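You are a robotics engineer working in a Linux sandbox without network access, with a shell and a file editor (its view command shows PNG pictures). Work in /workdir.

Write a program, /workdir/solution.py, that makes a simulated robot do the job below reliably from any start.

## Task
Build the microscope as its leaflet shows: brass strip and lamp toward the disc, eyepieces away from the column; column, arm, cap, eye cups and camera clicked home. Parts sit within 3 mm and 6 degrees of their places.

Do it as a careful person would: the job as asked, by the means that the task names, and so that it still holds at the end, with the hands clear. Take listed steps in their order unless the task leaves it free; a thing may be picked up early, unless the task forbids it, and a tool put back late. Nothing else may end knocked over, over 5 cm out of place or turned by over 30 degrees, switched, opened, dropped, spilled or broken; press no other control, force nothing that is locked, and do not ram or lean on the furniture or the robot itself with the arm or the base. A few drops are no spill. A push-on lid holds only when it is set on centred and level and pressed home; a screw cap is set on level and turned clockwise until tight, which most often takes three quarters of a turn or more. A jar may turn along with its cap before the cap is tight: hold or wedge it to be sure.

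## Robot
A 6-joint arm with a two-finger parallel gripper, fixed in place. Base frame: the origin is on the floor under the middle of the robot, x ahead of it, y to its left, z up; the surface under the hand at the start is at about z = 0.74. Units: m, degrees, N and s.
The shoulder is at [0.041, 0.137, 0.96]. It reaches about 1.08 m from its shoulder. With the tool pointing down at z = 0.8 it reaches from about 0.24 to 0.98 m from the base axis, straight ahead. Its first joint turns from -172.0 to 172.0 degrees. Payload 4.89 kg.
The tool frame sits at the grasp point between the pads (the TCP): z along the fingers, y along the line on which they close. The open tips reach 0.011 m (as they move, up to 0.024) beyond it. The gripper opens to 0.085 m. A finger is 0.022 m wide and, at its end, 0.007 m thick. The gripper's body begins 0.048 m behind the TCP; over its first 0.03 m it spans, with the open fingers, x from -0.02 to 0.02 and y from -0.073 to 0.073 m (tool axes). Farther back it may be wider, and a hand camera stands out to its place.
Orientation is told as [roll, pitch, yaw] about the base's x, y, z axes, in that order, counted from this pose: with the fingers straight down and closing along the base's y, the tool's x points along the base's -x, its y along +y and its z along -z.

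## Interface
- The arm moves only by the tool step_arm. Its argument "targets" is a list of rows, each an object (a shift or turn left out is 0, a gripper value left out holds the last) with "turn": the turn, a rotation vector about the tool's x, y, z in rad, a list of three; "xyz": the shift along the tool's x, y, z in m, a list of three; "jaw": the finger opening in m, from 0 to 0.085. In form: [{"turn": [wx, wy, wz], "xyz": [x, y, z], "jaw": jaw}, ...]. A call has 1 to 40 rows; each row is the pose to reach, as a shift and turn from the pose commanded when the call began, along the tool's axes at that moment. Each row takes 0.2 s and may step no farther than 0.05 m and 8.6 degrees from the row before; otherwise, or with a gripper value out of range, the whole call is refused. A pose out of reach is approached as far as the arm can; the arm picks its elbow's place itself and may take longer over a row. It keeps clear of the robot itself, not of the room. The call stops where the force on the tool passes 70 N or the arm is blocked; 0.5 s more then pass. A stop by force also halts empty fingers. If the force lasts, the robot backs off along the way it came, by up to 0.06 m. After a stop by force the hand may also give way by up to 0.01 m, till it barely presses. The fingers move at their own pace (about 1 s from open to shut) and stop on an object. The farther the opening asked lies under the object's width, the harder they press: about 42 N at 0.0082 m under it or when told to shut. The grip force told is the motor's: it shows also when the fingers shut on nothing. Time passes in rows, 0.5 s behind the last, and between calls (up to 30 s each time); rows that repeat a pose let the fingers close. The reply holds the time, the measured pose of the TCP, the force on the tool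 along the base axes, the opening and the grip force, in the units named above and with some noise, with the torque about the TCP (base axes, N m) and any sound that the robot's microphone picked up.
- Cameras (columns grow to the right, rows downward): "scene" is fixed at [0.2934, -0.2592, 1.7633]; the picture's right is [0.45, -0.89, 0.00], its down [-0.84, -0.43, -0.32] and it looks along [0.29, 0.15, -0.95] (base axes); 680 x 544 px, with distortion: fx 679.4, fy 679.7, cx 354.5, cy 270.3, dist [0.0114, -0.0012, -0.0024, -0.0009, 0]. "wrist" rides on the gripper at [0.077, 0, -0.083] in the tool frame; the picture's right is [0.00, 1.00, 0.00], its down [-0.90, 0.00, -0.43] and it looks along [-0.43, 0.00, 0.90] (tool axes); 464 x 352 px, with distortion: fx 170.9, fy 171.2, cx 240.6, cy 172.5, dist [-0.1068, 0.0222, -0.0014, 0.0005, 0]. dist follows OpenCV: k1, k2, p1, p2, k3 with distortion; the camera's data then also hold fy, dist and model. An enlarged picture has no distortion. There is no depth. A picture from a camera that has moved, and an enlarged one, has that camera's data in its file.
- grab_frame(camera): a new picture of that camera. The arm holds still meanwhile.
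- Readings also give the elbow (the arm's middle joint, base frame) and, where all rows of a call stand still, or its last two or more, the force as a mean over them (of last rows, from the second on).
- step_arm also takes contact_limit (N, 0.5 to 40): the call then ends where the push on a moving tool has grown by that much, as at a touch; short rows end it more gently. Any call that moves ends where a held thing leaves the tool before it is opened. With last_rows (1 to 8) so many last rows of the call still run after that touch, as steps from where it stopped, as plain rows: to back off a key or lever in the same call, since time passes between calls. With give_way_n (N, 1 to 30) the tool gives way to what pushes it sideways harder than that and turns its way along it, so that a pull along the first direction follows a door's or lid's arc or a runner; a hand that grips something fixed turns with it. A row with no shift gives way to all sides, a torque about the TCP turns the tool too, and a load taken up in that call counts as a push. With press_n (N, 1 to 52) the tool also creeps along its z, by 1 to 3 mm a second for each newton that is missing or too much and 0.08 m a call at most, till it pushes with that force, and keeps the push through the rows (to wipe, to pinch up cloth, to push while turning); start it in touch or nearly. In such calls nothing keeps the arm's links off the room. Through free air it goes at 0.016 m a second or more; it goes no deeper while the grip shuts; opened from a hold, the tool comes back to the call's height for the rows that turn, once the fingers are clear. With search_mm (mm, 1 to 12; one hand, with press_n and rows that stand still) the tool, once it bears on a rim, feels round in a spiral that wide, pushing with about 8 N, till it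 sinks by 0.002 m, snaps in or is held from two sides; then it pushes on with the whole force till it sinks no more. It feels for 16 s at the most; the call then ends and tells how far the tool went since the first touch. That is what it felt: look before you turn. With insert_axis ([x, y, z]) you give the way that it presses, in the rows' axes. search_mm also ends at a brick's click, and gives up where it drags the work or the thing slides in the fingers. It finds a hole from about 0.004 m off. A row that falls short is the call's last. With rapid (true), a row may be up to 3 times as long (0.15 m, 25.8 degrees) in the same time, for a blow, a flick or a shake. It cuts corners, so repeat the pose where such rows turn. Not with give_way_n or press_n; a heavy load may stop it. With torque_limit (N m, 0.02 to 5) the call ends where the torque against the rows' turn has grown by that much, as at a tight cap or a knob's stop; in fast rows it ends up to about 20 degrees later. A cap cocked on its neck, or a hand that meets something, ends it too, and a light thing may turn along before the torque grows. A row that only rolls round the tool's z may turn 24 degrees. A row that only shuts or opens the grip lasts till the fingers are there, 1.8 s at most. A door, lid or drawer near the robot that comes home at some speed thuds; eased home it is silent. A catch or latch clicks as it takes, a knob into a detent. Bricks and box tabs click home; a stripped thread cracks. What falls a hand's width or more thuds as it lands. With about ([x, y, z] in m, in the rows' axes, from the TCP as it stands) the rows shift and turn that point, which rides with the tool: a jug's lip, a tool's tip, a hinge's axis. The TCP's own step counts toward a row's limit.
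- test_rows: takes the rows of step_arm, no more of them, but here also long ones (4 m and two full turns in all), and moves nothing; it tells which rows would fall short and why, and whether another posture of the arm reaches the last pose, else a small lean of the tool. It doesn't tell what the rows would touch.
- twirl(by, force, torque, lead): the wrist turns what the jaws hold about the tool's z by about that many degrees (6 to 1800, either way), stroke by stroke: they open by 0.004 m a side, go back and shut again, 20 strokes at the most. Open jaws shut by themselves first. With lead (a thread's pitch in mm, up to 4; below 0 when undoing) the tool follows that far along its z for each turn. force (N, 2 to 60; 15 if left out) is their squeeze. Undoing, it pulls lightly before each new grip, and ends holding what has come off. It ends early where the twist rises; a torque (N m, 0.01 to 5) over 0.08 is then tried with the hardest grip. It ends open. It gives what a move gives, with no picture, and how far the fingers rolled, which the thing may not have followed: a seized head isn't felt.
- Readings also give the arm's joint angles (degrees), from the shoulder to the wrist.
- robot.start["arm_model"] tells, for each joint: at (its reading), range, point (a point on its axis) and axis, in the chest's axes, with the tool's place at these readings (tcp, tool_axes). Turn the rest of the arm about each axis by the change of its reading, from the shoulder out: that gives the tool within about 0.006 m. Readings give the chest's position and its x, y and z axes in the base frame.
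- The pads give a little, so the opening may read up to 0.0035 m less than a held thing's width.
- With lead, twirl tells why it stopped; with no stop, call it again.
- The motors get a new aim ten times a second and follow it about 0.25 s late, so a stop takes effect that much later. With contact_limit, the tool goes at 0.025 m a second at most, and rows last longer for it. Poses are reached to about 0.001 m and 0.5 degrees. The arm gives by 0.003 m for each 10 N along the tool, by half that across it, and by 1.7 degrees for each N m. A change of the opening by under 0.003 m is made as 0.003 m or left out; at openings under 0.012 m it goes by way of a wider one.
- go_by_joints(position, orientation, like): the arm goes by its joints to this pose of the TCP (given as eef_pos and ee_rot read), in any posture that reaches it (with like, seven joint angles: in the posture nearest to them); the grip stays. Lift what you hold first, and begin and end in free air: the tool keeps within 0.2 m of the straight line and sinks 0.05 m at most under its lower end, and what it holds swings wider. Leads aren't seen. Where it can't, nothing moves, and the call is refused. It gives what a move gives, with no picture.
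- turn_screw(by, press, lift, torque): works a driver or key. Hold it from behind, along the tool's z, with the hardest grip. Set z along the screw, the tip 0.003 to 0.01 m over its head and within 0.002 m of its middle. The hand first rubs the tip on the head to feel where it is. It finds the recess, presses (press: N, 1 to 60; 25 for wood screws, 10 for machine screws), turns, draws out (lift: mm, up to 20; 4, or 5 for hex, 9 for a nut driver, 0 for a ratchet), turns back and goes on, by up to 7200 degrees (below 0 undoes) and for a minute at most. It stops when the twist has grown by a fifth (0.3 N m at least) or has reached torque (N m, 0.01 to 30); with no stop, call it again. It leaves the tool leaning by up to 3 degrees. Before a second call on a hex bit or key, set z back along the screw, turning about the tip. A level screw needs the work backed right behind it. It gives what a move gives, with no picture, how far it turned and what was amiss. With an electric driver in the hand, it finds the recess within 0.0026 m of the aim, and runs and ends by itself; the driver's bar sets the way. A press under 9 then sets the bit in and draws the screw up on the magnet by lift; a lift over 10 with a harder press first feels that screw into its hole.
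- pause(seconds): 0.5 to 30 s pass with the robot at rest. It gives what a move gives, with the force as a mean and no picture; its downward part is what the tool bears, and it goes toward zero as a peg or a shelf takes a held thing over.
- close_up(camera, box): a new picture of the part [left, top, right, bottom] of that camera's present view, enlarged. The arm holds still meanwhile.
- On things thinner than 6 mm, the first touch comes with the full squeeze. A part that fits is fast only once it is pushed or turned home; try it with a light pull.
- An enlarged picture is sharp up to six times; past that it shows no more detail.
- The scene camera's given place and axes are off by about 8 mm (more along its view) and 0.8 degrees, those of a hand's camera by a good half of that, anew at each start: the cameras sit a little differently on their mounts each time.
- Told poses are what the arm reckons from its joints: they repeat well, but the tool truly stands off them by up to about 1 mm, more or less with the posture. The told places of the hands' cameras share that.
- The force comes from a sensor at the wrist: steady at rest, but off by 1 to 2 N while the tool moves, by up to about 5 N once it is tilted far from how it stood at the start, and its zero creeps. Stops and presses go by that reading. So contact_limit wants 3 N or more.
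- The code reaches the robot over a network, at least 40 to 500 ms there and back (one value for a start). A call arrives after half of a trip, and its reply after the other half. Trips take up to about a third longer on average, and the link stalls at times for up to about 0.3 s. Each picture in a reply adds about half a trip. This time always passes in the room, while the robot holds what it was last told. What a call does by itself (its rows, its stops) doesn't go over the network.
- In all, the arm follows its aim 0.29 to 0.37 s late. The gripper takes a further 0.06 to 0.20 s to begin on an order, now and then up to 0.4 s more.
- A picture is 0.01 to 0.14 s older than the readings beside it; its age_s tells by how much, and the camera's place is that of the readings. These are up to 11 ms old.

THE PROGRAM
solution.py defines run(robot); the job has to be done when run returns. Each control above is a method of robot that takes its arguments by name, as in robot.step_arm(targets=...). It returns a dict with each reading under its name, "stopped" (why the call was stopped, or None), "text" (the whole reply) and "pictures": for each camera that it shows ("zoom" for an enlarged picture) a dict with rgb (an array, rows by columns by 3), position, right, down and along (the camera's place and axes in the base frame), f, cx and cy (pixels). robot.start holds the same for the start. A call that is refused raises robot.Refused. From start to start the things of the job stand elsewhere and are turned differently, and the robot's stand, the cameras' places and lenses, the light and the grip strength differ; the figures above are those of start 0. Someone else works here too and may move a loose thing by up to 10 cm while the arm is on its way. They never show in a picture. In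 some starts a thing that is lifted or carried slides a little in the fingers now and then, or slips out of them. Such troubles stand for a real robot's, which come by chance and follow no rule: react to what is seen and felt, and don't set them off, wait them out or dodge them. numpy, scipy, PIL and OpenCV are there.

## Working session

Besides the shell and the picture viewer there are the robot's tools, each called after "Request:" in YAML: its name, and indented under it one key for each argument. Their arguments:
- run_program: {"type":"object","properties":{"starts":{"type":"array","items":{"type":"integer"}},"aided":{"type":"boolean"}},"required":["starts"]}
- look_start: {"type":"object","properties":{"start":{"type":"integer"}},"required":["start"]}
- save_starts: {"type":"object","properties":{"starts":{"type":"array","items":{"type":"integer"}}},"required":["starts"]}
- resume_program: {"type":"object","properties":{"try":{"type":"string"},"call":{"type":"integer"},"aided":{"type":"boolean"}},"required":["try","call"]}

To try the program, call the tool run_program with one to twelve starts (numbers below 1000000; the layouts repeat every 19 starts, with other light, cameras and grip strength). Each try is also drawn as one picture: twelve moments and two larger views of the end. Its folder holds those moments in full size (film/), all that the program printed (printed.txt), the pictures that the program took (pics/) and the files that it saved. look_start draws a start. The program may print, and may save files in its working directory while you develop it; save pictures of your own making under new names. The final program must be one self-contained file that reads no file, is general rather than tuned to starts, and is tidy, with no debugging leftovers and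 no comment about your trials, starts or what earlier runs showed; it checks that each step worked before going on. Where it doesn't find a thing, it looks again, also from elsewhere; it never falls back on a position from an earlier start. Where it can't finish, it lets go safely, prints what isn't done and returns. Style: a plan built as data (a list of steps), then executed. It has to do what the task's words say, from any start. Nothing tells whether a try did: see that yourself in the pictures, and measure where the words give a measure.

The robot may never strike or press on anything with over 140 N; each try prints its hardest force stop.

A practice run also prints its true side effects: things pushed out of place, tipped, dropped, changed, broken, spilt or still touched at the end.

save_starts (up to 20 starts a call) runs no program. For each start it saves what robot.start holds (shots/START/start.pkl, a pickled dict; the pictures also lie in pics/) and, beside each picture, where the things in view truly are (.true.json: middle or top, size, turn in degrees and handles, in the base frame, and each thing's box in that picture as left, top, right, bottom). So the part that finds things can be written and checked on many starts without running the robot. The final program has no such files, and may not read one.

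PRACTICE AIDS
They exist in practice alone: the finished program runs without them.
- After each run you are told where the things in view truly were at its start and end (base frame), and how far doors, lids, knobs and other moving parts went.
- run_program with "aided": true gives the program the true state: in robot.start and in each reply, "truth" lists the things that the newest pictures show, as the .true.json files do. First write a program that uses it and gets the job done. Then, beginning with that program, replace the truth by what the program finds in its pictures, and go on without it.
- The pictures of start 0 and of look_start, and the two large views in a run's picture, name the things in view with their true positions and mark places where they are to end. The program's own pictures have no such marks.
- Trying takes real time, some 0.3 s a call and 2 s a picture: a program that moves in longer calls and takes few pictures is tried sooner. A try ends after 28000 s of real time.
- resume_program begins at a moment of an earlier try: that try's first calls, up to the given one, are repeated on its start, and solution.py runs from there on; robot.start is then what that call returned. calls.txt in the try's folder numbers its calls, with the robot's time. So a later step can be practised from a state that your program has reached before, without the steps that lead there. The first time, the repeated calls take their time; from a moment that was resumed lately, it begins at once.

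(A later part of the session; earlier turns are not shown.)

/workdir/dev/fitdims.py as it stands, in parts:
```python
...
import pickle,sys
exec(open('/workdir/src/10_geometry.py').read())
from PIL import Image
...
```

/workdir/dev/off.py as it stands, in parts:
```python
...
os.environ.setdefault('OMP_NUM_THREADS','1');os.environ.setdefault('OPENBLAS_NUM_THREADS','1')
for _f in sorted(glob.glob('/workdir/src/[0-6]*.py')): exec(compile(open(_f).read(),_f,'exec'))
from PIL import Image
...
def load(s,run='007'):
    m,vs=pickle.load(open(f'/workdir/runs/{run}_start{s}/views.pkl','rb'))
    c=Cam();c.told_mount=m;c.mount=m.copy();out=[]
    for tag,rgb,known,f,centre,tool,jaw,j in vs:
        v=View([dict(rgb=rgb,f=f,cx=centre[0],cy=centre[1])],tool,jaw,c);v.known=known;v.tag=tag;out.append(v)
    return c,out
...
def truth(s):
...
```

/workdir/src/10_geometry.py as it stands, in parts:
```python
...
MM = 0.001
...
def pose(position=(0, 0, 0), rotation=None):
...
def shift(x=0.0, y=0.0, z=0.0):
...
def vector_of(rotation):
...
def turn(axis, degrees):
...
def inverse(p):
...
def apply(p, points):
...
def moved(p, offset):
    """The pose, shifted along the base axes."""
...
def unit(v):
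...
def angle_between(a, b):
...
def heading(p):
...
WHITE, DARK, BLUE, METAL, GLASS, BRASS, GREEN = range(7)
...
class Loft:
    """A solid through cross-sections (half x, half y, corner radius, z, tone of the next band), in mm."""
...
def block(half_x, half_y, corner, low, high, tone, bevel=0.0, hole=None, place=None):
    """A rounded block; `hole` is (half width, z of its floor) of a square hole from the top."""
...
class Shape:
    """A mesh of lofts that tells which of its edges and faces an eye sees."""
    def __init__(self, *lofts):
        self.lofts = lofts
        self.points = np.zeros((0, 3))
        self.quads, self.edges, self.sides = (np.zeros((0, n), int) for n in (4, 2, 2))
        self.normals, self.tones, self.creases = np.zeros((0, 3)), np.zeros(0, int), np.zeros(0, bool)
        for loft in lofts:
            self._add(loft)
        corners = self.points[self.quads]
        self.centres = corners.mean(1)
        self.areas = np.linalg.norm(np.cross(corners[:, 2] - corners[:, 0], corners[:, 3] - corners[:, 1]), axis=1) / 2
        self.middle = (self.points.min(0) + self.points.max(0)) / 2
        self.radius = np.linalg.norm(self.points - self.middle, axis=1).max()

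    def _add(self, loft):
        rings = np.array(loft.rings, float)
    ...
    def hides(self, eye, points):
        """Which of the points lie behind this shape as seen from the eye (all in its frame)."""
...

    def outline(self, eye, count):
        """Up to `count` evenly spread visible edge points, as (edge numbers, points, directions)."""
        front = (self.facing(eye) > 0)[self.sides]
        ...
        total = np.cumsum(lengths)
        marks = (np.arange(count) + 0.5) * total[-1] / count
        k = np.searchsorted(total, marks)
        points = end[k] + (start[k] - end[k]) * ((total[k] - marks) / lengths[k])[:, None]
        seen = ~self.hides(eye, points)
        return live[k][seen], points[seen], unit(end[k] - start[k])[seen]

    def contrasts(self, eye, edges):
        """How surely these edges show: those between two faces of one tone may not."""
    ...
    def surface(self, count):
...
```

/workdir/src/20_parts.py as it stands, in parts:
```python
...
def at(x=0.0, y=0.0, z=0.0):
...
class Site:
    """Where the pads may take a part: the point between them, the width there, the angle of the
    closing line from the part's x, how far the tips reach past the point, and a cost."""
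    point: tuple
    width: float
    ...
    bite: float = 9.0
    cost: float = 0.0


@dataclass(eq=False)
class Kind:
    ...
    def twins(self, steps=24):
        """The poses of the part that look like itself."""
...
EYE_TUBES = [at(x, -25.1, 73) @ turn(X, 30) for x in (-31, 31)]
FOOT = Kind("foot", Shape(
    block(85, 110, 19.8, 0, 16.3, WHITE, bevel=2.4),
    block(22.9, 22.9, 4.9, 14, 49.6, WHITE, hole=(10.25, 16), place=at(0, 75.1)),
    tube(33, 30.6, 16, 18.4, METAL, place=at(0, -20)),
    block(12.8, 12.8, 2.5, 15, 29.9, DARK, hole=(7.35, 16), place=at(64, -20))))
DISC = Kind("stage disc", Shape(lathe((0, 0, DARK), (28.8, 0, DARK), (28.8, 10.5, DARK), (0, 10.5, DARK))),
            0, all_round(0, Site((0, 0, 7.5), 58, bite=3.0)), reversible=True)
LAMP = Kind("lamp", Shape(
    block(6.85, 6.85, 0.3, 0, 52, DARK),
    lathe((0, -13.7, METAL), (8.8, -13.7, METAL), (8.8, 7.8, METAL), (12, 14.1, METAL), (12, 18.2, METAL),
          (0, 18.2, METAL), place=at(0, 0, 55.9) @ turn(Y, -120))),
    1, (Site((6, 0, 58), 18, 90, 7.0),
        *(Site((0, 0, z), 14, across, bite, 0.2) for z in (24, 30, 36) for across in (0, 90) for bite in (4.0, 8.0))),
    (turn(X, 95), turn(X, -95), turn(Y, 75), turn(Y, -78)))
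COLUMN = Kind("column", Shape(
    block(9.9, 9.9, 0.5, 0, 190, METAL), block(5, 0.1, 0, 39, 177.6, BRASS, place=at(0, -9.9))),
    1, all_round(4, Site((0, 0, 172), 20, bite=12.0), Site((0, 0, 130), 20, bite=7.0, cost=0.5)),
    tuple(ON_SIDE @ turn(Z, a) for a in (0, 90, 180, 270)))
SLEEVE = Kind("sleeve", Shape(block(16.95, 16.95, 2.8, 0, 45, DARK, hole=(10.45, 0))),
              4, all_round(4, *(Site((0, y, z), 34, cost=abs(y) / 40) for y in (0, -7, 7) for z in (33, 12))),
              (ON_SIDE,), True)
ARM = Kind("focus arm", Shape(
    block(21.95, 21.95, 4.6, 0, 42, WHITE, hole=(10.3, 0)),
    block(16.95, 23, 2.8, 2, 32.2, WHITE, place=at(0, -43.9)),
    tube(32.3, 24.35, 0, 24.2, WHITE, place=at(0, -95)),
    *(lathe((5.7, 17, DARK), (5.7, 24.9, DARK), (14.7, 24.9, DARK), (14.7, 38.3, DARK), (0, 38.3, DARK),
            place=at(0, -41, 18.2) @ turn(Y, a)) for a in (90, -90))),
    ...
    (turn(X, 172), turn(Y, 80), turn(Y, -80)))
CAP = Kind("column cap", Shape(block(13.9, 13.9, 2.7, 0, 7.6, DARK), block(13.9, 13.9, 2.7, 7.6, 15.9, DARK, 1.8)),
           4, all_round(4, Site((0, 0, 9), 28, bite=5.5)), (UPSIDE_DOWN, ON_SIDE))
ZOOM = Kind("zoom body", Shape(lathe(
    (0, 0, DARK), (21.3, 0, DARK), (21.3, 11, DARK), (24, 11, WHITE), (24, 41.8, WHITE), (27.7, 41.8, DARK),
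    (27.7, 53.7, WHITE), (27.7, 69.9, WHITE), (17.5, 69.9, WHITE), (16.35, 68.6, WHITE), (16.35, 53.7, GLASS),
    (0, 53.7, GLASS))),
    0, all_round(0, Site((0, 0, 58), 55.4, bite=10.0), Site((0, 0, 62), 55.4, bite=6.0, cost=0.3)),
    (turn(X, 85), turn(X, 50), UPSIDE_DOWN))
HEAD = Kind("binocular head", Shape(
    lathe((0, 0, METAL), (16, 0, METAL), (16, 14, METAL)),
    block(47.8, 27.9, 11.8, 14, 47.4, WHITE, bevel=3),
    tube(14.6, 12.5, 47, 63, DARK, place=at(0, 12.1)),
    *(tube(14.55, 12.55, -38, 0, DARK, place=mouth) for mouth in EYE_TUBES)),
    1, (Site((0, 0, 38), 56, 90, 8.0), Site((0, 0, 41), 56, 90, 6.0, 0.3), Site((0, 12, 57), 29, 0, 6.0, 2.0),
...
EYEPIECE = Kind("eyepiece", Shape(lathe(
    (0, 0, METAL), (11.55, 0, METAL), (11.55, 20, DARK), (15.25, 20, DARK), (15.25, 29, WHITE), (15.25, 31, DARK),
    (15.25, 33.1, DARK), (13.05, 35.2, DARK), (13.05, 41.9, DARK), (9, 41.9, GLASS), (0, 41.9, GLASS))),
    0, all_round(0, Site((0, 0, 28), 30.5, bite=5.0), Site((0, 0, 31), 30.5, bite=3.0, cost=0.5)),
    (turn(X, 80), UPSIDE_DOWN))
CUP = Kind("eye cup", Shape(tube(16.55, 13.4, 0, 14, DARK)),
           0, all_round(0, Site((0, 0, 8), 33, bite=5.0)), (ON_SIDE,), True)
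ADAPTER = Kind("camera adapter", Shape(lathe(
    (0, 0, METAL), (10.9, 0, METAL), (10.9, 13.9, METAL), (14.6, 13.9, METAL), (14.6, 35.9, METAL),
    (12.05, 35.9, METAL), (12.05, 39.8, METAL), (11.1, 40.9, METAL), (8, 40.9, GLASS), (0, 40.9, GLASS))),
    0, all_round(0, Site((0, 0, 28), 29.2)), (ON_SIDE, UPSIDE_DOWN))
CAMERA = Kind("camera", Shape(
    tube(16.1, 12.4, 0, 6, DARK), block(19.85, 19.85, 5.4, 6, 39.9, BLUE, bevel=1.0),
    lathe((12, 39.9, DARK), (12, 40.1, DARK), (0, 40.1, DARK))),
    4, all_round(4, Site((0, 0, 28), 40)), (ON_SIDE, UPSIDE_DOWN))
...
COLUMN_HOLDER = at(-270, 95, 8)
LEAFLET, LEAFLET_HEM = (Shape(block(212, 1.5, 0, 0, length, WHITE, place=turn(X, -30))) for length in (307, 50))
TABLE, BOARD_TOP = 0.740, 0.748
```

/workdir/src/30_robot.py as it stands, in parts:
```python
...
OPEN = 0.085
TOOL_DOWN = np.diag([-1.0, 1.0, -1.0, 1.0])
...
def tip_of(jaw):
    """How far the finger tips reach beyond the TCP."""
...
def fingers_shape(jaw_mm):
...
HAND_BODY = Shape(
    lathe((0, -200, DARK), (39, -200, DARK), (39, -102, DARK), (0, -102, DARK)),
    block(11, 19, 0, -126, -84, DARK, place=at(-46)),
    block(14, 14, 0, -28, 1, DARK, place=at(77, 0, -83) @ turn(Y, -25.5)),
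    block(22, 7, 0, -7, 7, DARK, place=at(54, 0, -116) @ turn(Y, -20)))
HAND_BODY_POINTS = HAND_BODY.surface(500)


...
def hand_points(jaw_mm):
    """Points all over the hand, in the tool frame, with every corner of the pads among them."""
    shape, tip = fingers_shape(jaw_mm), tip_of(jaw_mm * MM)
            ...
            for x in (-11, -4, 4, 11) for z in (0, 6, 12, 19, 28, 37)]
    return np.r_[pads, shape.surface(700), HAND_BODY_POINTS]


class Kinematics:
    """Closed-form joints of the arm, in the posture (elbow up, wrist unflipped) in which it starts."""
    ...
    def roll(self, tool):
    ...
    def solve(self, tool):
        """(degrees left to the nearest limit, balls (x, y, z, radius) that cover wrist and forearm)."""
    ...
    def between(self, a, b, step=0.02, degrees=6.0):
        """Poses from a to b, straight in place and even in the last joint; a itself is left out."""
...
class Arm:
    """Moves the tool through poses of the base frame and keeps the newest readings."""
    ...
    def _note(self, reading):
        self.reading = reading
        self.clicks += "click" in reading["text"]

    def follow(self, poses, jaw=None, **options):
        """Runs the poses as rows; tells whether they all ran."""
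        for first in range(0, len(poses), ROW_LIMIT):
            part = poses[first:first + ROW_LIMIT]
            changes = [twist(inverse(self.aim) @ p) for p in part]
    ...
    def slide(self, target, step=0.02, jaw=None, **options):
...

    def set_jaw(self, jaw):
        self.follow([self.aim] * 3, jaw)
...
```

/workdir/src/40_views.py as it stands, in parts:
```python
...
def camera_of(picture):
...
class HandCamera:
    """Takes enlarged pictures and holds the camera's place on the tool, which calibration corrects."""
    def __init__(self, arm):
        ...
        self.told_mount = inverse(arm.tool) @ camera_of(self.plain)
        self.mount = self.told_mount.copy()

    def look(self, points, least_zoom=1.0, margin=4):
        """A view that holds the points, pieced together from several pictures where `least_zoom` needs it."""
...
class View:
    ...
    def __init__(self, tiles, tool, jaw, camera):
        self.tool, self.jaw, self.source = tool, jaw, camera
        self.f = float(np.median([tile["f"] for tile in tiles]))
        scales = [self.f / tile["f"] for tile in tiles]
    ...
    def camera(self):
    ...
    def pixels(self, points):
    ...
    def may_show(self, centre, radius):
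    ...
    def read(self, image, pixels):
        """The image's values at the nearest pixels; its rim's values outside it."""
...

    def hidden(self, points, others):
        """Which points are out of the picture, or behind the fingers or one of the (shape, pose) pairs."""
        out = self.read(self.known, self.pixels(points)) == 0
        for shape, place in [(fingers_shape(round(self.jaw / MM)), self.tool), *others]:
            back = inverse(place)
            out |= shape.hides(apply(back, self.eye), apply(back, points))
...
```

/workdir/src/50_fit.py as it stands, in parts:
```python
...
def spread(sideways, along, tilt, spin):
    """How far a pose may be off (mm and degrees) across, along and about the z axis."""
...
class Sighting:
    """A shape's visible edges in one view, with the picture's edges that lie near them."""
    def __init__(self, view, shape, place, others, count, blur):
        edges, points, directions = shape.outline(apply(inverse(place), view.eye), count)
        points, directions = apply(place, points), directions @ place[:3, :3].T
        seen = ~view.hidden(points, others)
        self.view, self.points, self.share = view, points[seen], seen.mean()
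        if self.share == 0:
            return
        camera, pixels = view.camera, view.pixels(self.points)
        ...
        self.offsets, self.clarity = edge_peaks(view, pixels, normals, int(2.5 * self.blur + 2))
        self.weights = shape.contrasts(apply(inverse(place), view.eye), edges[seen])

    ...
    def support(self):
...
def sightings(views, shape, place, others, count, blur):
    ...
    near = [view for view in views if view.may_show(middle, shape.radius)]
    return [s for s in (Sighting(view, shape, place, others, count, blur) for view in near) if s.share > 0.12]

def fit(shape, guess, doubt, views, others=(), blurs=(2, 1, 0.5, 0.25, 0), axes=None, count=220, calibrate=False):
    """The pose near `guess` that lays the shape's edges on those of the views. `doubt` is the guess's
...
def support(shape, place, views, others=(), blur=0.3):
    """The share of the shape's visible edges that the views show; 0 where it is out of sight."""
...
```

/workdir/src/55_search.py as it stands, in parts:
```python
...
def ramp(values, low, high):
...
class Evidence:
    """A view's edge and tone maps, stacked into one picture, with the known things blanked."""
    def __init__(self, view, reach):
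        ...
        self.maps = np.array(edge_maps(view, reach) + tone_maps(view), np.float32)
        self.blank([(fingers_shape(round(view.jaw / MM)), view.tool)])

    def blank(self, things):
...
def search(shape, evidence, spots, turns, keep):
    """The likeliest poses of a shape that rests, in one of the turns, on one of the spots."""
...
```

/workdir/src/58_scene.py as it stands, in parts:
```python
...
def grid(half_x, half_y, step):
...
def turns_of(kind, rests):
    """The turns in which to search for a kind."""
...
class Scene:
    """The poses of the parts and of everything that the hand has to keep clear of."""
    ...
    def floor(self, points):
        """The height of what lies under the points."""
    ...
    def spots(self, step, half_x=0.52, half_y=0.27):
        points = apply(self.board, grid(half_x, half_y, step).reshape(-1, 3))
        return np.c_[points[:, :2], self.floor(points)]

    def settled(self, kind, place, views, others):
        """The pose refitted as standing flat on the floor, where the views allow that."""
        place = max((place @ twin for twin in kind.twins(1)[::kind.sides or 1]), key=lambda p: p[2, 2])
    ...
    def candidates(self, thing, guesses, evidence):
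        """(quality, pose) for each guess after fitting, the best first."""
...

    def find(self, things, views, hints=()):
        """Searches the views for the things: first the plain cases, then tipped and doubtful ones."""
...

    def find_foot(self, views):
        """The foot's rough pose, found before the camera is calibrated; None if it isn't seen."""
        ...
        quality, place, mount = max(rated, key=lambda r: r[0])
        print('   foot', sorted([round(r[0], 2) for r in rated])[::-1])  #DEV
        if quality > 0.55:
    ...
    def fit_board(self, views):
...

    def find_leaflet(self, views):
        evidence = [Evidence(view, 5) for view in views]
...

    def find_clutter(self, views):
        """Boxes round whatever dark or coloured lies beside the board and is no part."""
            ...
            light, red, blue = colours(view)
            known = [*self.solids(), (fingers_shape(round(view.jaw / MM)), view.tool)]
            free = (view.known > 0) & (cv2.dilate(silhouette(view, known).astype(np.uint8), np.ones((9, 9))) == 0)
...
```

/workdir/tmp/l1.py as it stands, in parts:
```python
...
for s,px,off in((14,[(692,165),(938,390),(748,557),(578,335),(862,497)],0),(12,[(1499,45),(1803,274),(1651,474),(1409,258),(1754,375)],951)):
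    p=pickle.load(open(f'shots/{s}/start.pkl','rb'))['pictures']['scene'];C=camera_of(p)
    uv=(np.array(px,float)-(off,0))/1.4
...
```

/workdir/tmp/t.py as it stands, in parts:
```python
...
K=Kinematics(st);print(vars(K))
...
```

View /workdir/tmp/a.png

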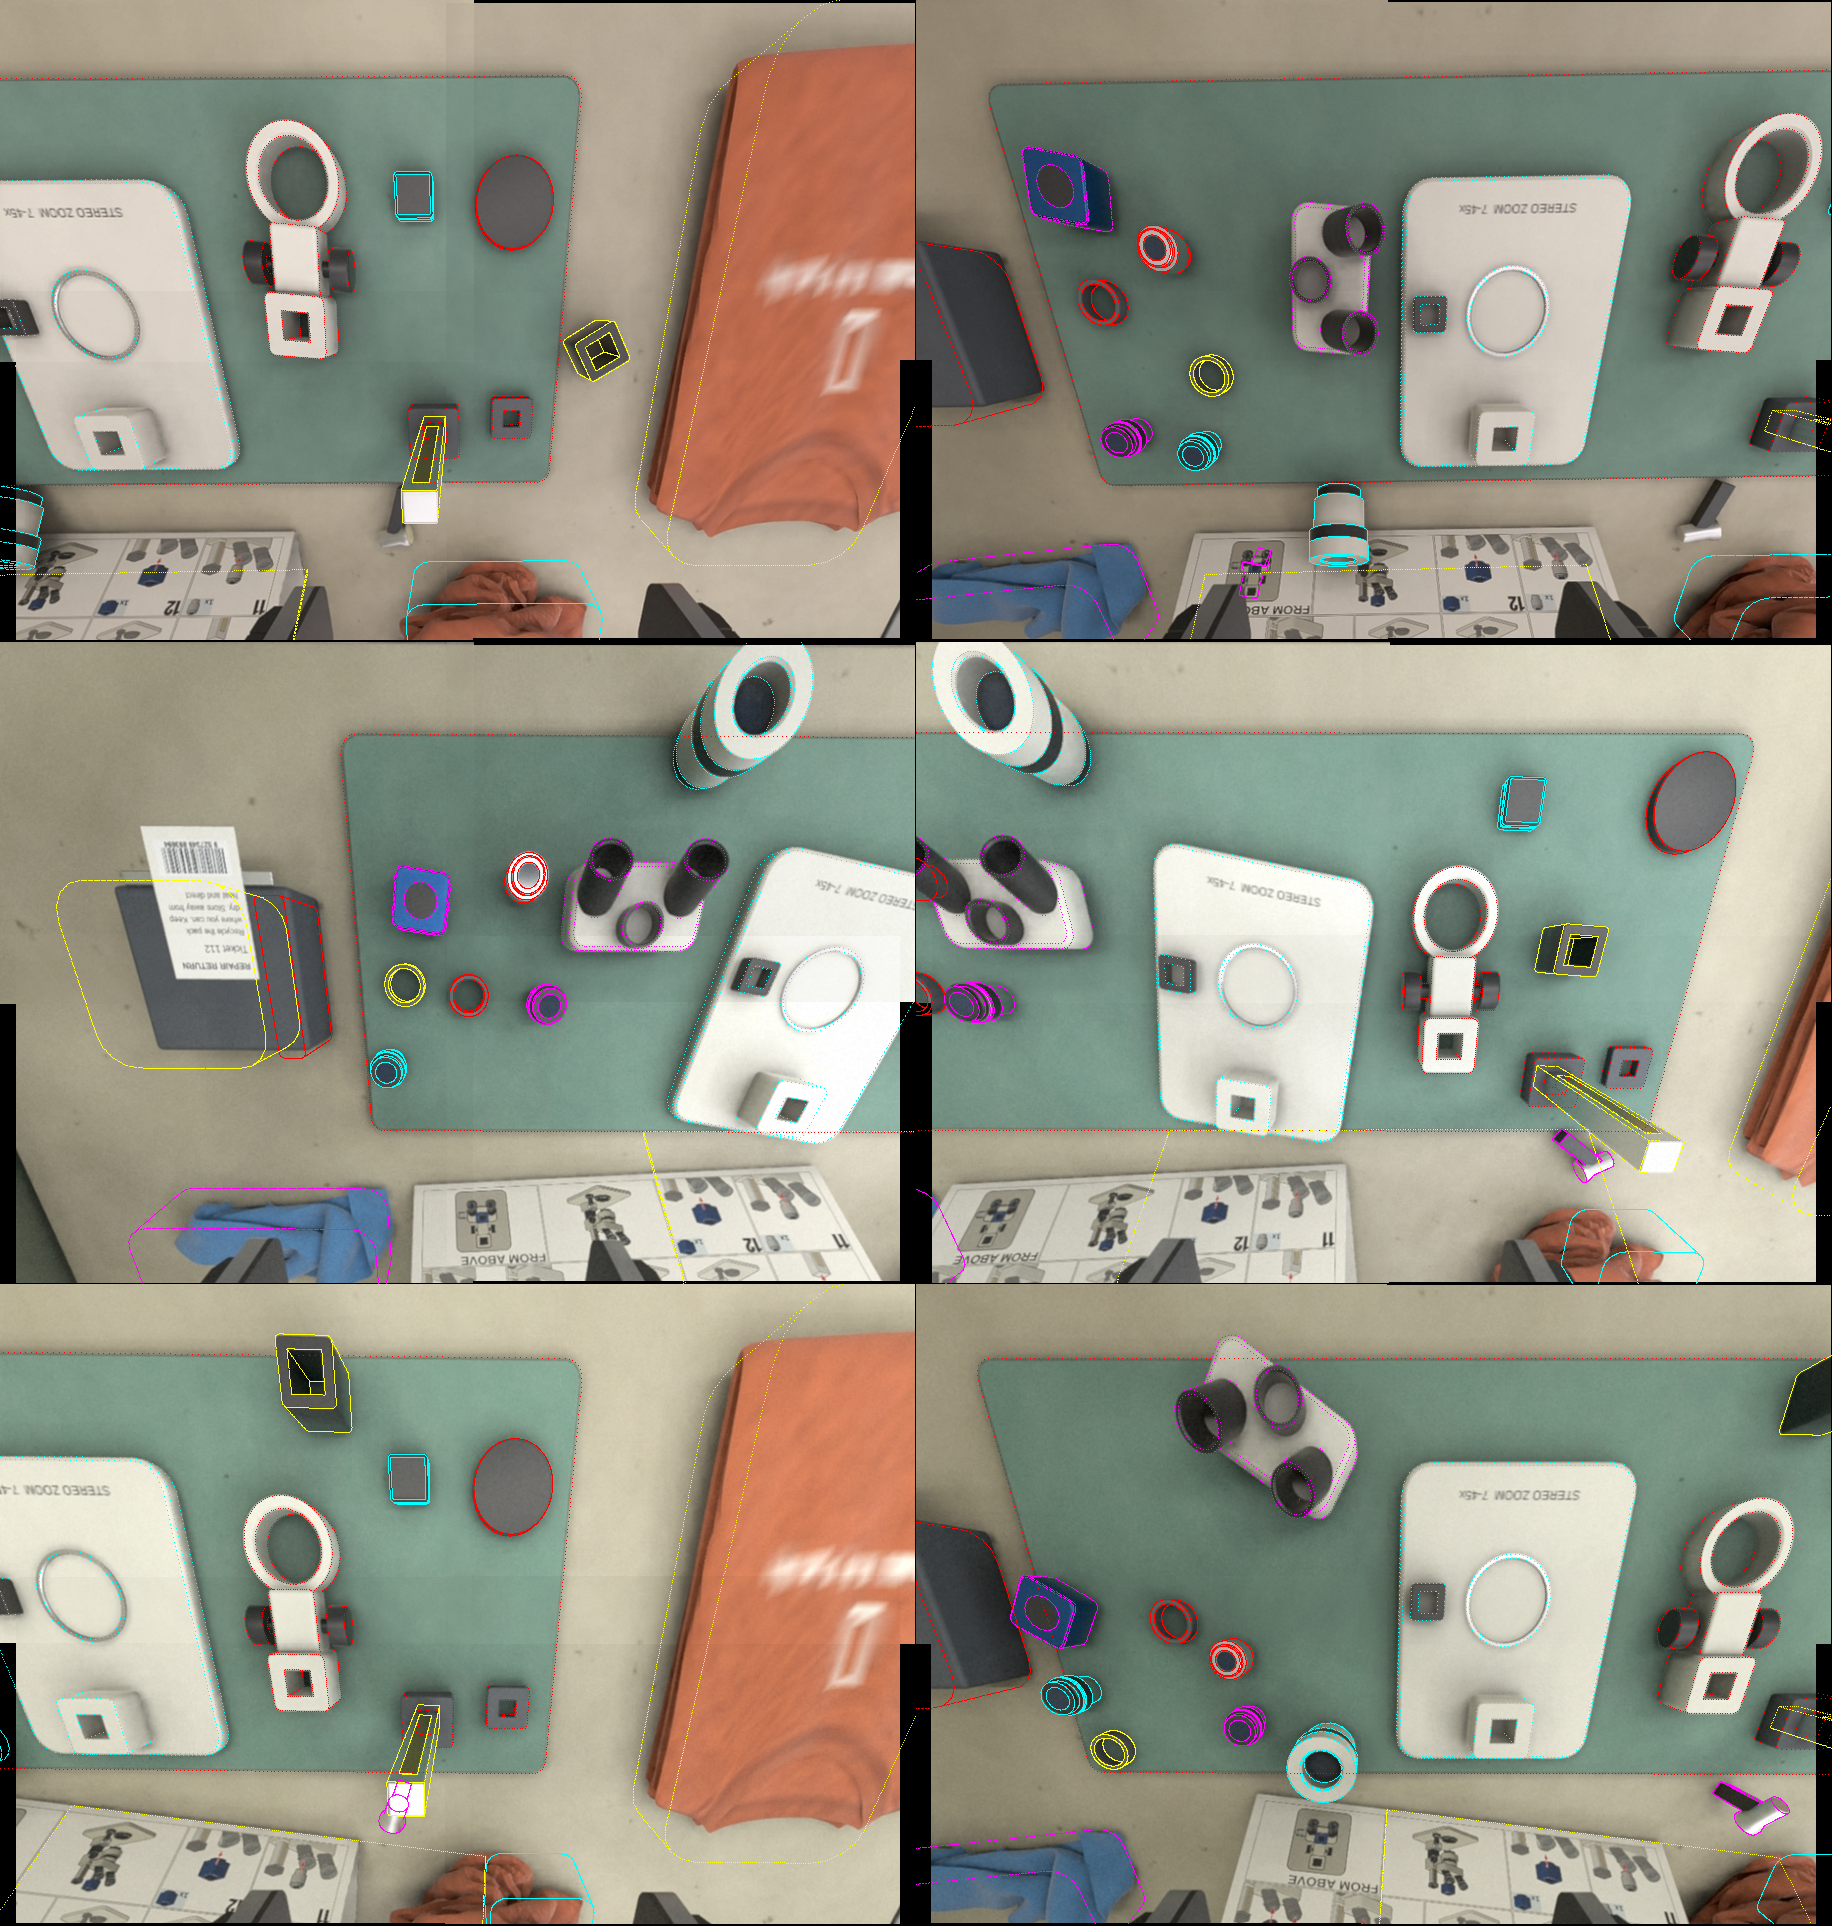

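```bash
cd /workdir && head -12 runs/007_start9/calls.txt | cut -c1-260; python3 - <<'E'
exec(open('/workdir/dev/off.py').read())
np.set_printoptions(precision=2)
for s in (9,18,0):
    c,vs=load(s)
    fs=sorted(glob.glob(f'runs/007_start{s}/pics/*zoom*.json'))
    idx=[0]*4+[1]*4+[2]*4+[3]*4+[4,5,6]
    print(s,len(fs))
    for f,i in list(zip(fs,idx))[:6]+list(zip(fs,idx))[8::4]+list(zip(fs,idx))[-2:]:
        j=json.load(open(f));print(i,(np.array(j['position'])-vs[i].eye)*1000,np.degrees(vector_of(inverse(vs[i].camera)@camera_of(j))),j.get('age_s'))
E
```

```text
1 1.1 s step_arm
2 3.2 s step_arm
3 3.3 s close_up
4 3.4 s close_up
5 3.5 s close_up
6 3.7 s close_up
7 5.8 s step_arm
8 5.8 s close_up
9 6.0 s close_up
10 6.1 s close_up
11 6.4 s close_up
12 8.5 s step_arm
9 19
0 [ 0.15  0.14 -0.17] [-0.  0.  0.] 0.05
0 [ 0.05  0.14 -0.27] [-0.03  0.    0.  ] 0.037
0 [-0.05  0.04 -0.17] [-0.04  0.    0.  ] 0.033
0 [-0.15  0.04 -0.17] [-0.05 -0.01  0.  ] 0.03
1 [-0.09  0.49  0.08] [ 0. -0. -0.] 0.023
1 [-0.19  0.59  0.08] [0.   0.01 0.01] 0.043
2 [0.45 0.1  0.03] [-0. -0. -0.] 0.03
3 [-0.13  0.24  0.15] [0. 0. 0.] 0.02
4 [-1.55 -0.74 -0.26] [-0. -0.  0.] 0.04
5 [ 0.07 -0.02 -0.05] [ 0. -0. -0.] 0.053
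6 [ 1.24 -1.58  0.29] [-0.  0. -0.] 0.032
18 19
0 [-0.32 -0.1   0.18] [-0.  0. -0.] 0.028
0 [-0.32 -0.2   0.18] [-0.02 -0.01 -0.  ] 0.023
0 [-0.32 -0.1   0.28] [-0.02 -0.01 -0.01] 0.038
0 [-0.32 -0.1   0.28] [-0.01 -0.01 -0.01] 0.043
1 [-0.48  0.09 -0.08] [-0. -0. -0.] 0.044
1 [-0.48  0.09 -0.18] [0.01 0.02 0.01] 0.049
2 [-0.05 -0.13 -0.06] [-0.  0.  0.] 0.03
3 [-0.05  0.09  0.24] [-0. -0. -0.] 0.047
4 [-1.36 -0.04  0.09] [ 0.  0. -0.] 0.047
5 [-0.15  0.15 -0.05] [-0.  0.  0.] 0.042
6 [-0.31 -1.01  0.8 ] [ 0.  0. -0.] 0.034
0 19
0 [0.14 0.17 0.04] [-0.  0. -0.] 0.017
0 [0.04 0.17 0.04] [-0.01 -0.01 -0.01] 0.027
0 [-0.06  0.27  0.04] [-0.03 -0.01 -0.01] 0.023
0 [-0.06  0.27  0.04] [-0.04 -0.01 -0.01] 0.02
1 [-0.15  0.24 -0.25] [-0. -0.  0.] 0.015
1 [-0.15  0.34 -0.25] [-0.01 -0.02 -0.01] 0.035
2 [-0.08  0.08  0.1 ] [0. 0. 0.] 0.037
3 [ 0.1   0.23 -0.21] [-0. -0. -0.] 0.038
4 [-1.68  0.42  0.37] [ 0. -0.  0.] 0.026
5 [ 0.13  0.17 -0.27] [-0.  0.  0.] 0.03
6 [-0.16 -1.61  0.26] [ 0. -0.  0.] 0.035
```

```bash
cd /workdir && python3 - <<'E'
def sub(p,*pairs):
    p='/workdir/src/'+p;s=open(p).read()
    for a,b in zip(pairs[::2],pairs[1::2]):
        assert a in s,(p,a)
        s=s.replace(a,b)
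    open(p,'w').write(s)
sub('10_geometry.py','''    def outline(self, eye, count):
        """Up to `count` evenly spread visible edge points, as (edge numbers, points, directions)."""''','''    def outline(self, eye, count, wanted=None):
        """Up to `count` evenly spread visible edge points, as (edge numbers, points, directions);
        `wanted` tells which points are of use."""''',
'''        marks = (np.arange(count) + 0.5) * total[-1] / count
        k = np.searchsorted(total, marks)
        points = end[k] + (start[k] - end[k]) * ((total[k] - marks) / lengths[k])[:, None]
        seen = ~self.hides(eye, points)
        return live[k][seen], points[seen], unit(end[k] - start[k])[seen]
''','''        marks = (np.arange(8 * count) + 0.5) * total[-1] / (8 * count)
        k = np.searchsorted(total, marks)
        points = end[k] + (start[k] - end[k]) * ((total[k] - marks) / lengths[k])[:, None]
        chosen = np.arange(len(k)) if wanted is None else np.flatnonzero(wanted(points))
        chosen = chosen[::max(1, round(len(chosen) / count))]
        chosen = chosen[~self.hides(eye, points[chosen])]
        return live[k[chosen]], points[chosen], unit(end - start)[k[chosen]]
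''',
'''        self.radius = np.linalg.norm(self.points - self.middle, axis=1).max()
''','''        self.radius = np.linalg.norm(self.points - self.middle, axis=1).max()
        self.skin = np.r_[self.surface(250), self.points[::max(1, len(self.points) // 100)]]
''')
sub('50_fit.py','''        edges, points, directions = shape.outline(apply(inverse(place), view.eye), count)
''','''        eye = apply(inverse(place), view.eye)
        edges, points, directions = shape.outline(eye, count, lambda points: view.shows(apply(place, points)))
''','''        self.view, self.points, self.share = view, points[seen], seen.mean()
        if self.share == 0:
''','''        self.view, self.points = view, points[seen]
        if not seen.any():
''','shape.contrasts(apply(inverse(place), view.eye), edges[seen])','shape.contrasts(eye, edges[seen])',
'''    return [s for s in (Sighting(view, shape, place, others, count, blur) for view in near) if s.share > 0.12]''',
'''    seen = (Sighting(view, shape, place, others, count, blur) for view in near)
    return [s for s in seen if len(s.points) > count / 12]''')
open('/workdir/src/50_fit.py','a').write('''

def refit(shape, guess, views, others, usual, wide, axes=None):
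    """(support, pose) of a shape that is most likely within `usual` of the guess, and at worst within `wide`."""
    near = fit(shape, guess, usual, views, others, (1, 0.5, 0.25, 0, 0), axes, 320)
    far = fit(shape, guess, wide, views, others, (4, 2.5, 1.5, 0.8, 0.4, 0, 0), axes, 320)
    near_support, far_support = (support(shape, place, views, others) for place in (near, far))
    log(f'    refit near {near_support:.2f} {show(guess, near, shape, axes)} far {far_support:.2f} {show(guess, far, shape, axes)}')  #DEV
    return (near_support, near) if near_support > far_support - 0.05 else (far_support, far)
''')
sub('40_views.py','''    def hidden(self, points, others):
        """Which points are out of the picture, or behind the fingers or one of the (shape, pose) pairs."""
        out = self.read(self.known, self.pixels(points)) == 0
        for shape, place in [(fingers_shape(round(self.jaw / MM)), self.tool), *others]:
''','''    def shows(self, points):
        return self.read(self.known, self.pixels(points)) > 0

    def hidden(self, points, others):
        """Which points are out of the picture, or behind the hand or one of the (shape, pose) pairs."""
        out = ~self.shows(points)
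        for shape, place in [*self.hand, *others]:
''','''        self.tool, self.jaw, self.source = tool, jaw, camera
''','''        self.tool, self.source = tool, camera
        self.hand = [(fingers_shape(round(jaw / MM)), tool)]
        self.jaw = jaw  #DEV
''','''        self.mount = self.told_mount.copy()
''','''        self.mount = self.told_mount.copy()
        self.green = np.array([85.0, 120.0, 102.0])
''')
sub('55_search.py','self.blank([(fingers_shape(round(view.jaw / MM)), view.tool)])','self.blank(view.hand)')
sub('58_scene.py','[*self.solids(), (fingers_shape(round(view.jaw / MM)), view.tool)]','[*self.solids(), *view.hand]',
'''        points = apply(self.board, grid(half_x, half_y, step).reshape(-1, 3))
        return''','''        points = apply(self.board, grid(half_x, half_y, step).reshape(-1, 3))
        for _, place in self.leaflet:
            local = apply(inverse(place), points)
            points = points[(np.abs(local[:, 0]) > 0.212) | (local[:, 1] < 0.012)]
        return''')
s=open('/workdir/src/58_scene.py').read()
a=s.index('    def find(self');b=s.index('    def find_foot')
s=s[:a]+'''    def find(self, things, views, hints):
        """Searches the views for the things: where they are expected, then standing, then tipped over."""
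        evidence = [Evidence(view, 3) for view in views]
        for e in evidence:
            e.blank([(t.shape, t.place) for t in self.things if t.place is not None])
        guesses = {thing: list(hints.get(thing, ())) for thing in things}
        for stage, least in (("expected", 0.55), ("standing", 0.55), ("tipped", 0.55), ("again", 0.48), ("again", 0.4)):
            for thing in (t for t in things if t.place is None):
                rests = {"standing": [pose()], "tipped": thing.kind.rests}.get(stage)
                if rests:
                    spots = self.spots(0.006 if thing.shape.radius > 0.05 else 0.004)
                    guesses[thing] += search(thing.shape, evidence, spots, turns_of(thing.kind, rests), 5)
                rated = self.candidates(thing, guesses[thing], evidence)
                guesses[thing] = [place for _, place in rated[:4]]
                if rated: log('   find', thing.kind.name, stage, np.array([q for q, _ in rated[:3]]))  #DEV
                if rated and rated[0][0] > least:
                    thing.place = self.settled(thing.kind, rated[0][1], views, self.solids(thing))
                    for e in evidence:
                        e.blank([(thing.shape, thing.place)])

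'''+s[b:]
a=s.index('    def find_leaflet');b=s.index('    def find_clutter')
s=s[:a]+'''    def find_leaflet(self, view, views):
        """Finds the leaflet in a view of the whole of it; tells whether it is there."""
        spots = apply(self.board @ shift(y=0.33), grid(0.35, 0.14, 0.007).reshape(-1, 3))
        turns = [turn(Z, heading(self.board) + angle) for angle in range(-40, 41, 2)]
        others, rated = self.solids(), []
        for guess in search(LEAFLET, [Evidence(view, 4)], spots, turns, 5):
            place = fit(LEAFLET, guess, spread(8, 0.5, 0.3, 3), [view, *views], others, (6, 4, 2, 1, 0), count=400)
            rated.append((support(LEAFLET, place, [view], others, 1.0), place))
        quality, place = max(rated, key=lambda pair: pair[0])
        log('   leaflet', np.array([q for q, _ in rated]), place[:3, 3] * 1000, round(heading(place), 1))  #DEV
        if quality > 0.45:
            self.leaflet = [(LEAFLET, place)]
        return quality > 0.45

'''+s[b:]
s=s.replace("print('   foot'","log('   foot'")
open('/workdir/src/58_scene.py','w').write(s)
sub('20_parts.py','LEAFLET, LEAFLET_HEM = (Shape(block(212, 1.5, 0, 0, length, WHITE, place=turn(X, -30))) for length in (307, 50))','LEAFLET = Shape(block(212, 1.5, 0, 0, 307, WHITE, place=turn(X, -30)))',
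'''    closing line from the part's x, how far the tips reach past the point, and a cost."""''','''    closing line from the part's x, how far the tips reach past the point, a cost, and the line's slope."""''',
'''    cost: float = 0.0
''','''    cost: float = 0.0
    slope: float = 0.0
''','''    1, (Site((6, 0, 58), 18, 90, 7.0),
''','''    1, (Site((6, 0, 58), 18, 90, 7.0), *(Site((-2, 0, 54.8), 32, 0, bite, 0.5, 30) for bite in (4.0, 7.0)),
''')
E
cat > src/05_dev.py <<'E'
import numpy as np, cv2, time as _time, pickle as _pickle  #DEV
np.set_printoptions(precision=2, suppress=True, linewidth=200)  #DEV
_DEV = {'n': 0, 't': 0.0, 'views': None}  #DEV
def log(*a): print(f"[{_DEV['t']:6.1f}]", *a, flush=True)  #DEV
def show(a, b, shape=None, axes=None):  #DEV
    m = np.zeros(3) if shape is None else shape.middle; R = np.eye(3) if axes is None else axes[:3, :3]  #DEV
    return f"{(apply(b, m) - apply(a, m)) @ R * 1000}{np.degrees(vector_of(b @ inverse(a))) @ R}".replace('  ', ' ')  #DEV
def snap(tag, view, items):  #DEV
    im = (255 * (np.clip(view.rgb, 0, 255) / 255.) ** .75).astype(np.uint8); _DEV['n'] += 1  #DEV
    for i, (S, T) in enumerate(items):  #DEV
        if not view.may_show(apply(T, S.middle), S.radius): continue  #DEV
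        P = apply(T, S.outline(apply(inverse(T), view.eye), 300, lambda p: view.shows(apply(T, p)))[1])  #DEV
        u = np.round(view.pixels(P[~view.hidden(P, items[:i] + items[i + 1:])])).astype(int)  #DEV
        im[u[:, 1], u[:, 0]] = [(255, 0, 0), (255, 255, 0), (0, 255, 255), (255, 0, 255)][i % 4]  #DEV
    name = f"v{_DEV['n']:03d}_{tag.replace(' ', '_')}"; cv2.imwrite(name + '.png', im[..., ::-1])  #DEV
    names = {v.shape if isinstance(v, Kind) else v: k for k, v in globals().items() if isinstance(v, (Kind, Shape))}  #DEV
    with open('views.pkl', 'ab') as f: _pickle.dump((name, np.clip(view.rgb + .5, 0, 255).astype(np.uint8), view.known, view.f, view.centre, view.tool, view.jaw, view.source.mount, [(names.get(S), T) for S, T in items]), f)  #DEV
E
cat > src/60_planning.py <<'E'


# ---------------------------------------------------------------------------
# Planning grasps and ways
# ---------------------------------------------------------------------------

HOVER = 0.06
STEEPEST_TOOL = 66
LEANS = sorted({*range(-180, 180, 15), -38, 38, -52, 52}, key=abs)


class Obstacles:
    """The table and some (shape, pose) pairs."""

    def __init__(self, solids):
        self.solids = []
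        for shape, place in solids:
            points = apply(place, shape.points)
            self.solids.append((shape, inverse(place), points.min(0), points.max(0)))

    def clearance(self, points, radii=0.0, horizon=0.03):
        """The distance of each point from the nearest obstacle, up to `horizon`."""
        radii = np.broadcast_to(radii, len(points))
        nearest = np.minimum(points[:, 2] - TABLE - radii, horizon)
        reach = (radii + horizon)[:, None]
        first, last = (points - reach).min(0), (points + reach).max(0)
        for shape, back, low, high in self.solids:
            if (last > low).all() and (first < high).all():
                near = np.flatnonzero(((points > low - reach) & (points < high + reach)).all(1))
                nearest[near] = np.minimum(nearest[near], shape.clearance(apply(back, points[near])) - radii[near])
        return nearest


@dataclass
class Grasp:
    """The tool's pose in a part's frame, and the part's width there."""
    tool: np.ndarray
    width: float
    cost: float

    @property
    def opening(self):
        return min(self.width + 0.013, OPEN)

    @property
    def release(self):
        return min(self.width + 0.009, OPEN)


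@dataclass
class Goal:
    """A pose for a part, which it reaches along the direction opposite to `out` over the distance `way`."""
    place: np.ndarray
    out: np.ndarray
    way: float


def backed(tool, distance):
    return tool @ shift(z=-distance)


class Planner:
    """Finds a grasp that suits both the place where a thing lies and one of its goals."""

    def __init__(self, kinematics, scene, thing, with_clutter=True):
        self.kinematics, self.scene, self.thing = kinematics, scene, thing
        self.obstacles = Obstacles(scene.solids(thing) + scene.clutter * with_clutter)
        self.known_costs = {}

    def cramp(self, tools, jaw):
        """A cost for how near the robot comes to obstacles and to its limits in these poses."""
        points, worst = hand_points(round(jaw / MM)), 0.0
        for tool in tools:
            room, balls = self.kinematics.solve(tool)
            if room < 4:
                return np.inf
            gaps = self.obstacles.clearance(apply(tool, points)) / MM
            tips, hand = gaps[:PAD_POINTS].min(), gaps[PAD_POINTS:].min()
            arm = self.obstacles.clearance(balls[:, :3], balls[:, 3]).min() / MM
            if tips < 1.0 or hand < 2.0 or arm < 3.0:
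                return np.inf
            worst = max(worst, 1.5 * ramp(tips, 4, 0) + 1.5 * ramp(hand, 12, 0) + ramp(arm, 25, 0) + ramp(room, 20, 0))
        return worst

    def grasps(self):
        """The grasps that point down far enough where the thing lies, with the tips clear of the floor."""
        place, found = self.thing.place, []
        for site, lean, flip in itertools.product(self.thing.kind.sites, LEANS, (0, 180)):
            width = site.width * MM
            tool = (at(*site.point) @ turn(Z, site.across) @ turn(Y, -site.slope) @ turn(X, lean) @ turn(Z, 90 + flip)
                    @ TOOL_DOWN @ shift(z=site.bite * MM - tip_of(width)))
            world = place @ tool
            tilt, slope = angle_between(world[:3, 2], -Z), abs(90 - angle_between(world[:3, 1], Z))
            if tilt > STEEPEST_TOOL or slope > 32:
                continue
            tips = apply(world, hand_points(round(site.width))[:PAD_POINTS])
            lift = max(0.0, (self.scene.floor(tips) + 2 * MM - tips[:, 2]).max())
            if lift < 6 * MM:
                cost = site.cost + abs(lean) / 60 + (tilt / 50) ** 2 + slope / 10 + lift / (4 * MM)
                found.append(Grasp(inverse(place) @ moved(world, lift * Z), width, cost))
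        return sorted(found, key=lambda grasp: grasp.cost)

    def fits_hand(self, grasp):
        """Whether only the pads touch the thing, on the way in and when shut."""
        for back, jaw in ((0, grasp.width + 3 * MM), (0.012, grasp.opening), (0.03, grasp.opening)):
            points = apply(backed(grasp.tool, back), hand_points(round(jaw / MM)))
            if self.thing.shape.clearance(points).min() < 0.3 * MM:
                return False
        return True

    def pick_cost(self, grasp):
        tool = self.thing.place @ grasp.tool
        way_in = [backed(tool, back) for back in (0, 0.015, 0.035, HOVER)]
        cost = self.cramp(way_in + [moved(tool, up * Z) for up in (0.03, 0.08)], grasp.opening)
        return cost + abs(self.kinematics.roll(tool)) / 400 if cost < np.inf and self.fits_hand(grasp) else np.inf

    def goal_cost(self, grasp, goal):
        tool = goal.place @ grasp.tool
        tilt = angle_between(tool[:3, 2], -Z)
        if tilt > STEEPEST_TOOL:
            return np.inf
        key = (np.round(tool[:3] * 500).astype(int).tobytes(), grasp.width)
        if key not in self.known_costs:
            backs = np.r_[np.arange(0, goal.way, 0.02), goal.way, goal.way + 0.05]
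            cost = self.cramp([moved(tool, back * goal.out) for back in backs], grasp.width)
            if cost < np.inf:
                cost = max(cost, self.cramp([backed(tool, back) for back in (0, 0.02, HOVER)], grasp.release))
            if cost < np.inf:
                cost += self.blindness(tool, goal) + (tilt / 50) ** 2 + abs(self.kinematics.roll(tool)) / 400
            self.known_costs[key] = cost
        return self.known_costs[key]

    def blindness(self, tool, goal):
        """A cost for how much of the goal's mouth is hidden from the camera while the thing hovers over it."""
        hover = moved(tool, (goal.way + 0.015) * goal.out)
        eye, mouth = apply(hover, (0.077, 0, -0.083)), goal.place[:3, 3] + (goal.way + 0.003) * goal.out
        points = mouth + 0.012 * np.r_[goal.place[:3, :2].T, -goal.place[:3, :2].T] + 0.01 * unit(eye - mouth)
        hidden = np.zeros(len(points), bool)
        for shape, place in self.scene.solids(self.thing):
            hidden |= shape.hides(apply(inverse(place), eye), apply(inverse(place), points))
        return 2 * hidden.mean()

    def best(self, goals, grasps=None):
        """The cheapest (grasp, goal), or None. Given `grasps` are taken to be in hand already."""
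        least, choice = np.inf, None
        for grasp in grasps or self.grasps():
            if grasp.cost >= least:
                break
            cost = grasp.cost + (0 if grasps else self.pick_cost(grasp))
            for goal in goals if cost < least else ():
                total = cost + self.goal_cost(grasp, goal)
                if total < least:
                    least, choice = total, (grasp, goal)
        log(f'  plan cost {least:.2f}')  #DEV
        return choice


def find_way(kinematics, obstacles, start, end, points):
    """Poses that go up, across and down from start to end, as low as the points on the tool allow."""
    lowest = max(start[2, 3], end[2, 3])
    for height in (*np.arange(lowest, 1.22, 0.02), max(lowest, 1.22)):
        up, over = (moved(p, (height - p[2, 3]) * Z) for p in (start, end))
        across = kinematics.between(up, over, 0.015, 5)
        shares = np.linspace(0, 1, len(across) + 1)[1:]
        at_ends = [obstacles.clearance(apply(p, points)).min() for p in (start, end)]
        length = np.linalg.norm(up[:3, 3] - over[:3, 3]) + 0.1 * np.linalg.norm(vector_of(inverse(up) @ over))
        for share, tool in zip(shares, across):
            wanted = min(0.02, at_ends[0] + 0.3 * share * length, at_ends[1] + 0.3 * (1 - share) * length) - 1e-6
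            balls = kinematics.solve(tool)[1]
            if (obstacles.clearance(apply(tool, points)).min() < wanted
                    or obstacles.clearance(balls[:, :3], balls[:, 3]).min() < 0):
                break
        else:
            break
    legs = [(start, up), (up, over), (over, end)]
    return [p for a, b in legs if np.abs(a - b).max() > 1e-4 for p in (*kinematics.between(a, b, 0.04, 7), b)]
E
python3 - <<'E'
p='/workdir/src/30_robot.py';s=open(p).read()
s=s.replace('''HAND_BODY_POINTS = HAND_BODY.surface(500)
''','''PAD_POINTS = 96
''').replace('''    return np.r_[pads, shape.surface(700), HAND_BODY_POINTS]''','''    links = np.r_[shape.surface(800), HAND_BODY.surface(500)]
    return np.r_[pads, links[links[:, 2] < tip - 12 * MM]]''').replace("with every corner of the pads among them","those of the pads first")
s=s.replace('''        self.clicks += "click" in reading["text"]
''','''        self.clicks += "click" in reading["text"]
        _DEV['t'] = reading['time']  #DEV
        extra = [l for l in reading['text'].split('\\n') if l.split(':')[0] not in ('time', 'eef_pos', 'ee_rot', 'force', 'wrist_torque', 'width', 'finger_force', 'joint angles', 'elbow', 'chest position', 'chest axes') and 'joints allow' not in l and l.strip()]  #DEV
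        if extra or reading['stopped']: log('      >>', reading['stopped'], '|', ' / '.join(extra)[:300], self.force)  #DEV
''')
s=s.replace('''    def set_jaw(self, jaw):''','''    def sync(self, along):
        """After a move along a direction, takes the measured pose for the aim in all but that direction."""
        tool = self.tool
        self.aim = moved(tool, along * ((self.aim - tool)[:3, 3] @ along))

    def set_jaw(self, jaw):''')
open(p,'w').write(s)
E
cat > src/70_job.py <<'E'


# ---------------------------------------------------------------------------
# The plan
# ---------------------------------------------------------------------------

@dataclass(frozen=True)
class Step:
    """One part to build in: its pose on the foot, the part that takes it, how far the two overlap (mm),
    and the push that clicks it home (N)."""
    name: str
    kind: Kind
    home: np.ndarray
    onto: str
    overlap: float
    push: float = 0.0


HEAD_HOME = at(0, -20, 133)
EYEPIECE_HOMES = [HEAD_HOME @ mouth @ at(z=-20) for mouth in EYE_TUBES]
PLAN = [
    Step("stage disc", DISC, at(0, -20, 16), "foot", 3),
    Step("lamp", LAMP, at(64, -20, 16), "foot", 14),
    Step("column", COLUMN, at(0, 75, 16), "foot", 34, push=32),
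    Step("sleeve", SLEEVE, at(0, 75, 50), "column", 156),
    Step("focus arm", ARM, at(0, 75, 95), "column", 111, push=32),
    Step("column cap", CAP, at(0, 75, 198), "column", 8, push=25),
    Step("zoom body", ZOOM, at(0, -20, 77), "focus arm", 42),
    Step("head", HEAD, HEAD_HOME, "zoom body", 14),
    Step("left eyepiece", EYEPIECE, EYEPIECE_HOMES[0], "head", 20),
    Step("right eyepiece", EYEPIECE, EYEPIECE_HOMES[1], "head", 20),
    Step("left eye cup", CUP, EYEPIECE_HOMES[0] @ at(z=34), "left eyepiece", 8, push=18),
    Step("right eye cup", CUP, EYEPIECE_HOMES[1] @ at(z=34), "right eyepiece", 8, push=18),
    Step("camera adapter", ADAPTER, HEAD_HOME @ at(0, 12, 49), "head", 14),
    Step("camera", CAMERA, HEAD_HOME @ at(0, 12, 85), "camera adapter", 5, push=25),
]


# ---------------------------------------------------------------------------
# Carrying it out
# ---------------------------------------------------------------------------

class Mishap(Exception):
    """Something went wrong that a new look and a new attempt may mend."""


class Job:
    def __init__(self, robot):
        self.arm = Arm(robot)
        self.camera = HandCamera(self.arm)
        self.scene = Scene()
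        self.built = {"foot": self.scene.foot}
        self.held = None
        self.grasp = None

    # Moving and looking

    def carried(self, tool):
        return [(self.held.shape, tool @ inverse(self.grasp.tool))] if self.held else []

    def travel(self, target, jaw=None):
        points = hand_points(round(max(self.arm.jaw, jaw or 0) / MM))
        for shape, place in self.carried(pose()):
            points = np.r_[points, apply(place, shape.skin)]
        solids = self.scene.solids() + self.scene.clutter if self.scene.board is not None else []
        way = find_way(self.arm.kinematics, Obstacles(solids), self.arm.aim, target, points)
        if way and not self.arm.follow(way, jaw):
            raise Mishap("the arm was stopped on its way")
        log('  travel top', round(max([p[2, 3] for p in way] + [0]), 3), 'miss', show(target, self.arm.tool))  #DEV

    def look(self, points, least_zoom=1.0):
        view = self.camera.look(points, least_zoom)
        view.hand += self.carried(view.tool)
        return view

    def viewpoint(self, point, yaw, pitch, distance):
        """The tool pose from which the camera sees the point clear of the fingers."""
        turned = turn(Z, yaw) @ turn(Y, pitch) @ TOOL_DOWN
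        sight = self.camera.mount[:3, 3] + distance * unit(self.camera.mount[:3, 2] + (0.12, 0, 0.05))
        return pose(point - apply(turned, sight)) @ turned

    def survey(self, second=False):
        """Views of the whole board from four places; a second survey takes other places."""
        scene, views = self.scene, []
        hang = max([apply(place, shape.points)[:, 2].max() for shape, place in self.carried(pose())] + [0.02])
        ahead, pitch = (-0.06, -14) if second else (0.07, 0)
        stations = sorted((-0.4, -0.17, 0.17, 0.4) if second else (-0.3, -0.1, 0.1, 0.3),
                          key=lambda x: x * (apply(inverse(scene.board), self.arm.aim[:3, 3])[0] or 1), reverse=True)
        for x in stations:
            self.travel(pose((*apply(scene.board, (x, ahead, 0))[:2], 1.06 + hang)) @ turn(Y, pitch) @ TOOL_DOWN,
                        None if self.held else OPEN)
            area = [(x + dx, y, 0) for dx in (-0.27, 0, 0.27) for y in (-0.22, 0.28)]
            views.append(self.look(apply(scene.board, area), 2.4))
        return views

    # Getting to know the table

    def find_board(self):
        self.travel(moved(self.arm.aim, (1.2 - self.arm.aim[2, 3]) * Z), OPEN)
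        views = []
        for y in (-0.05, 0.3, -0.4):
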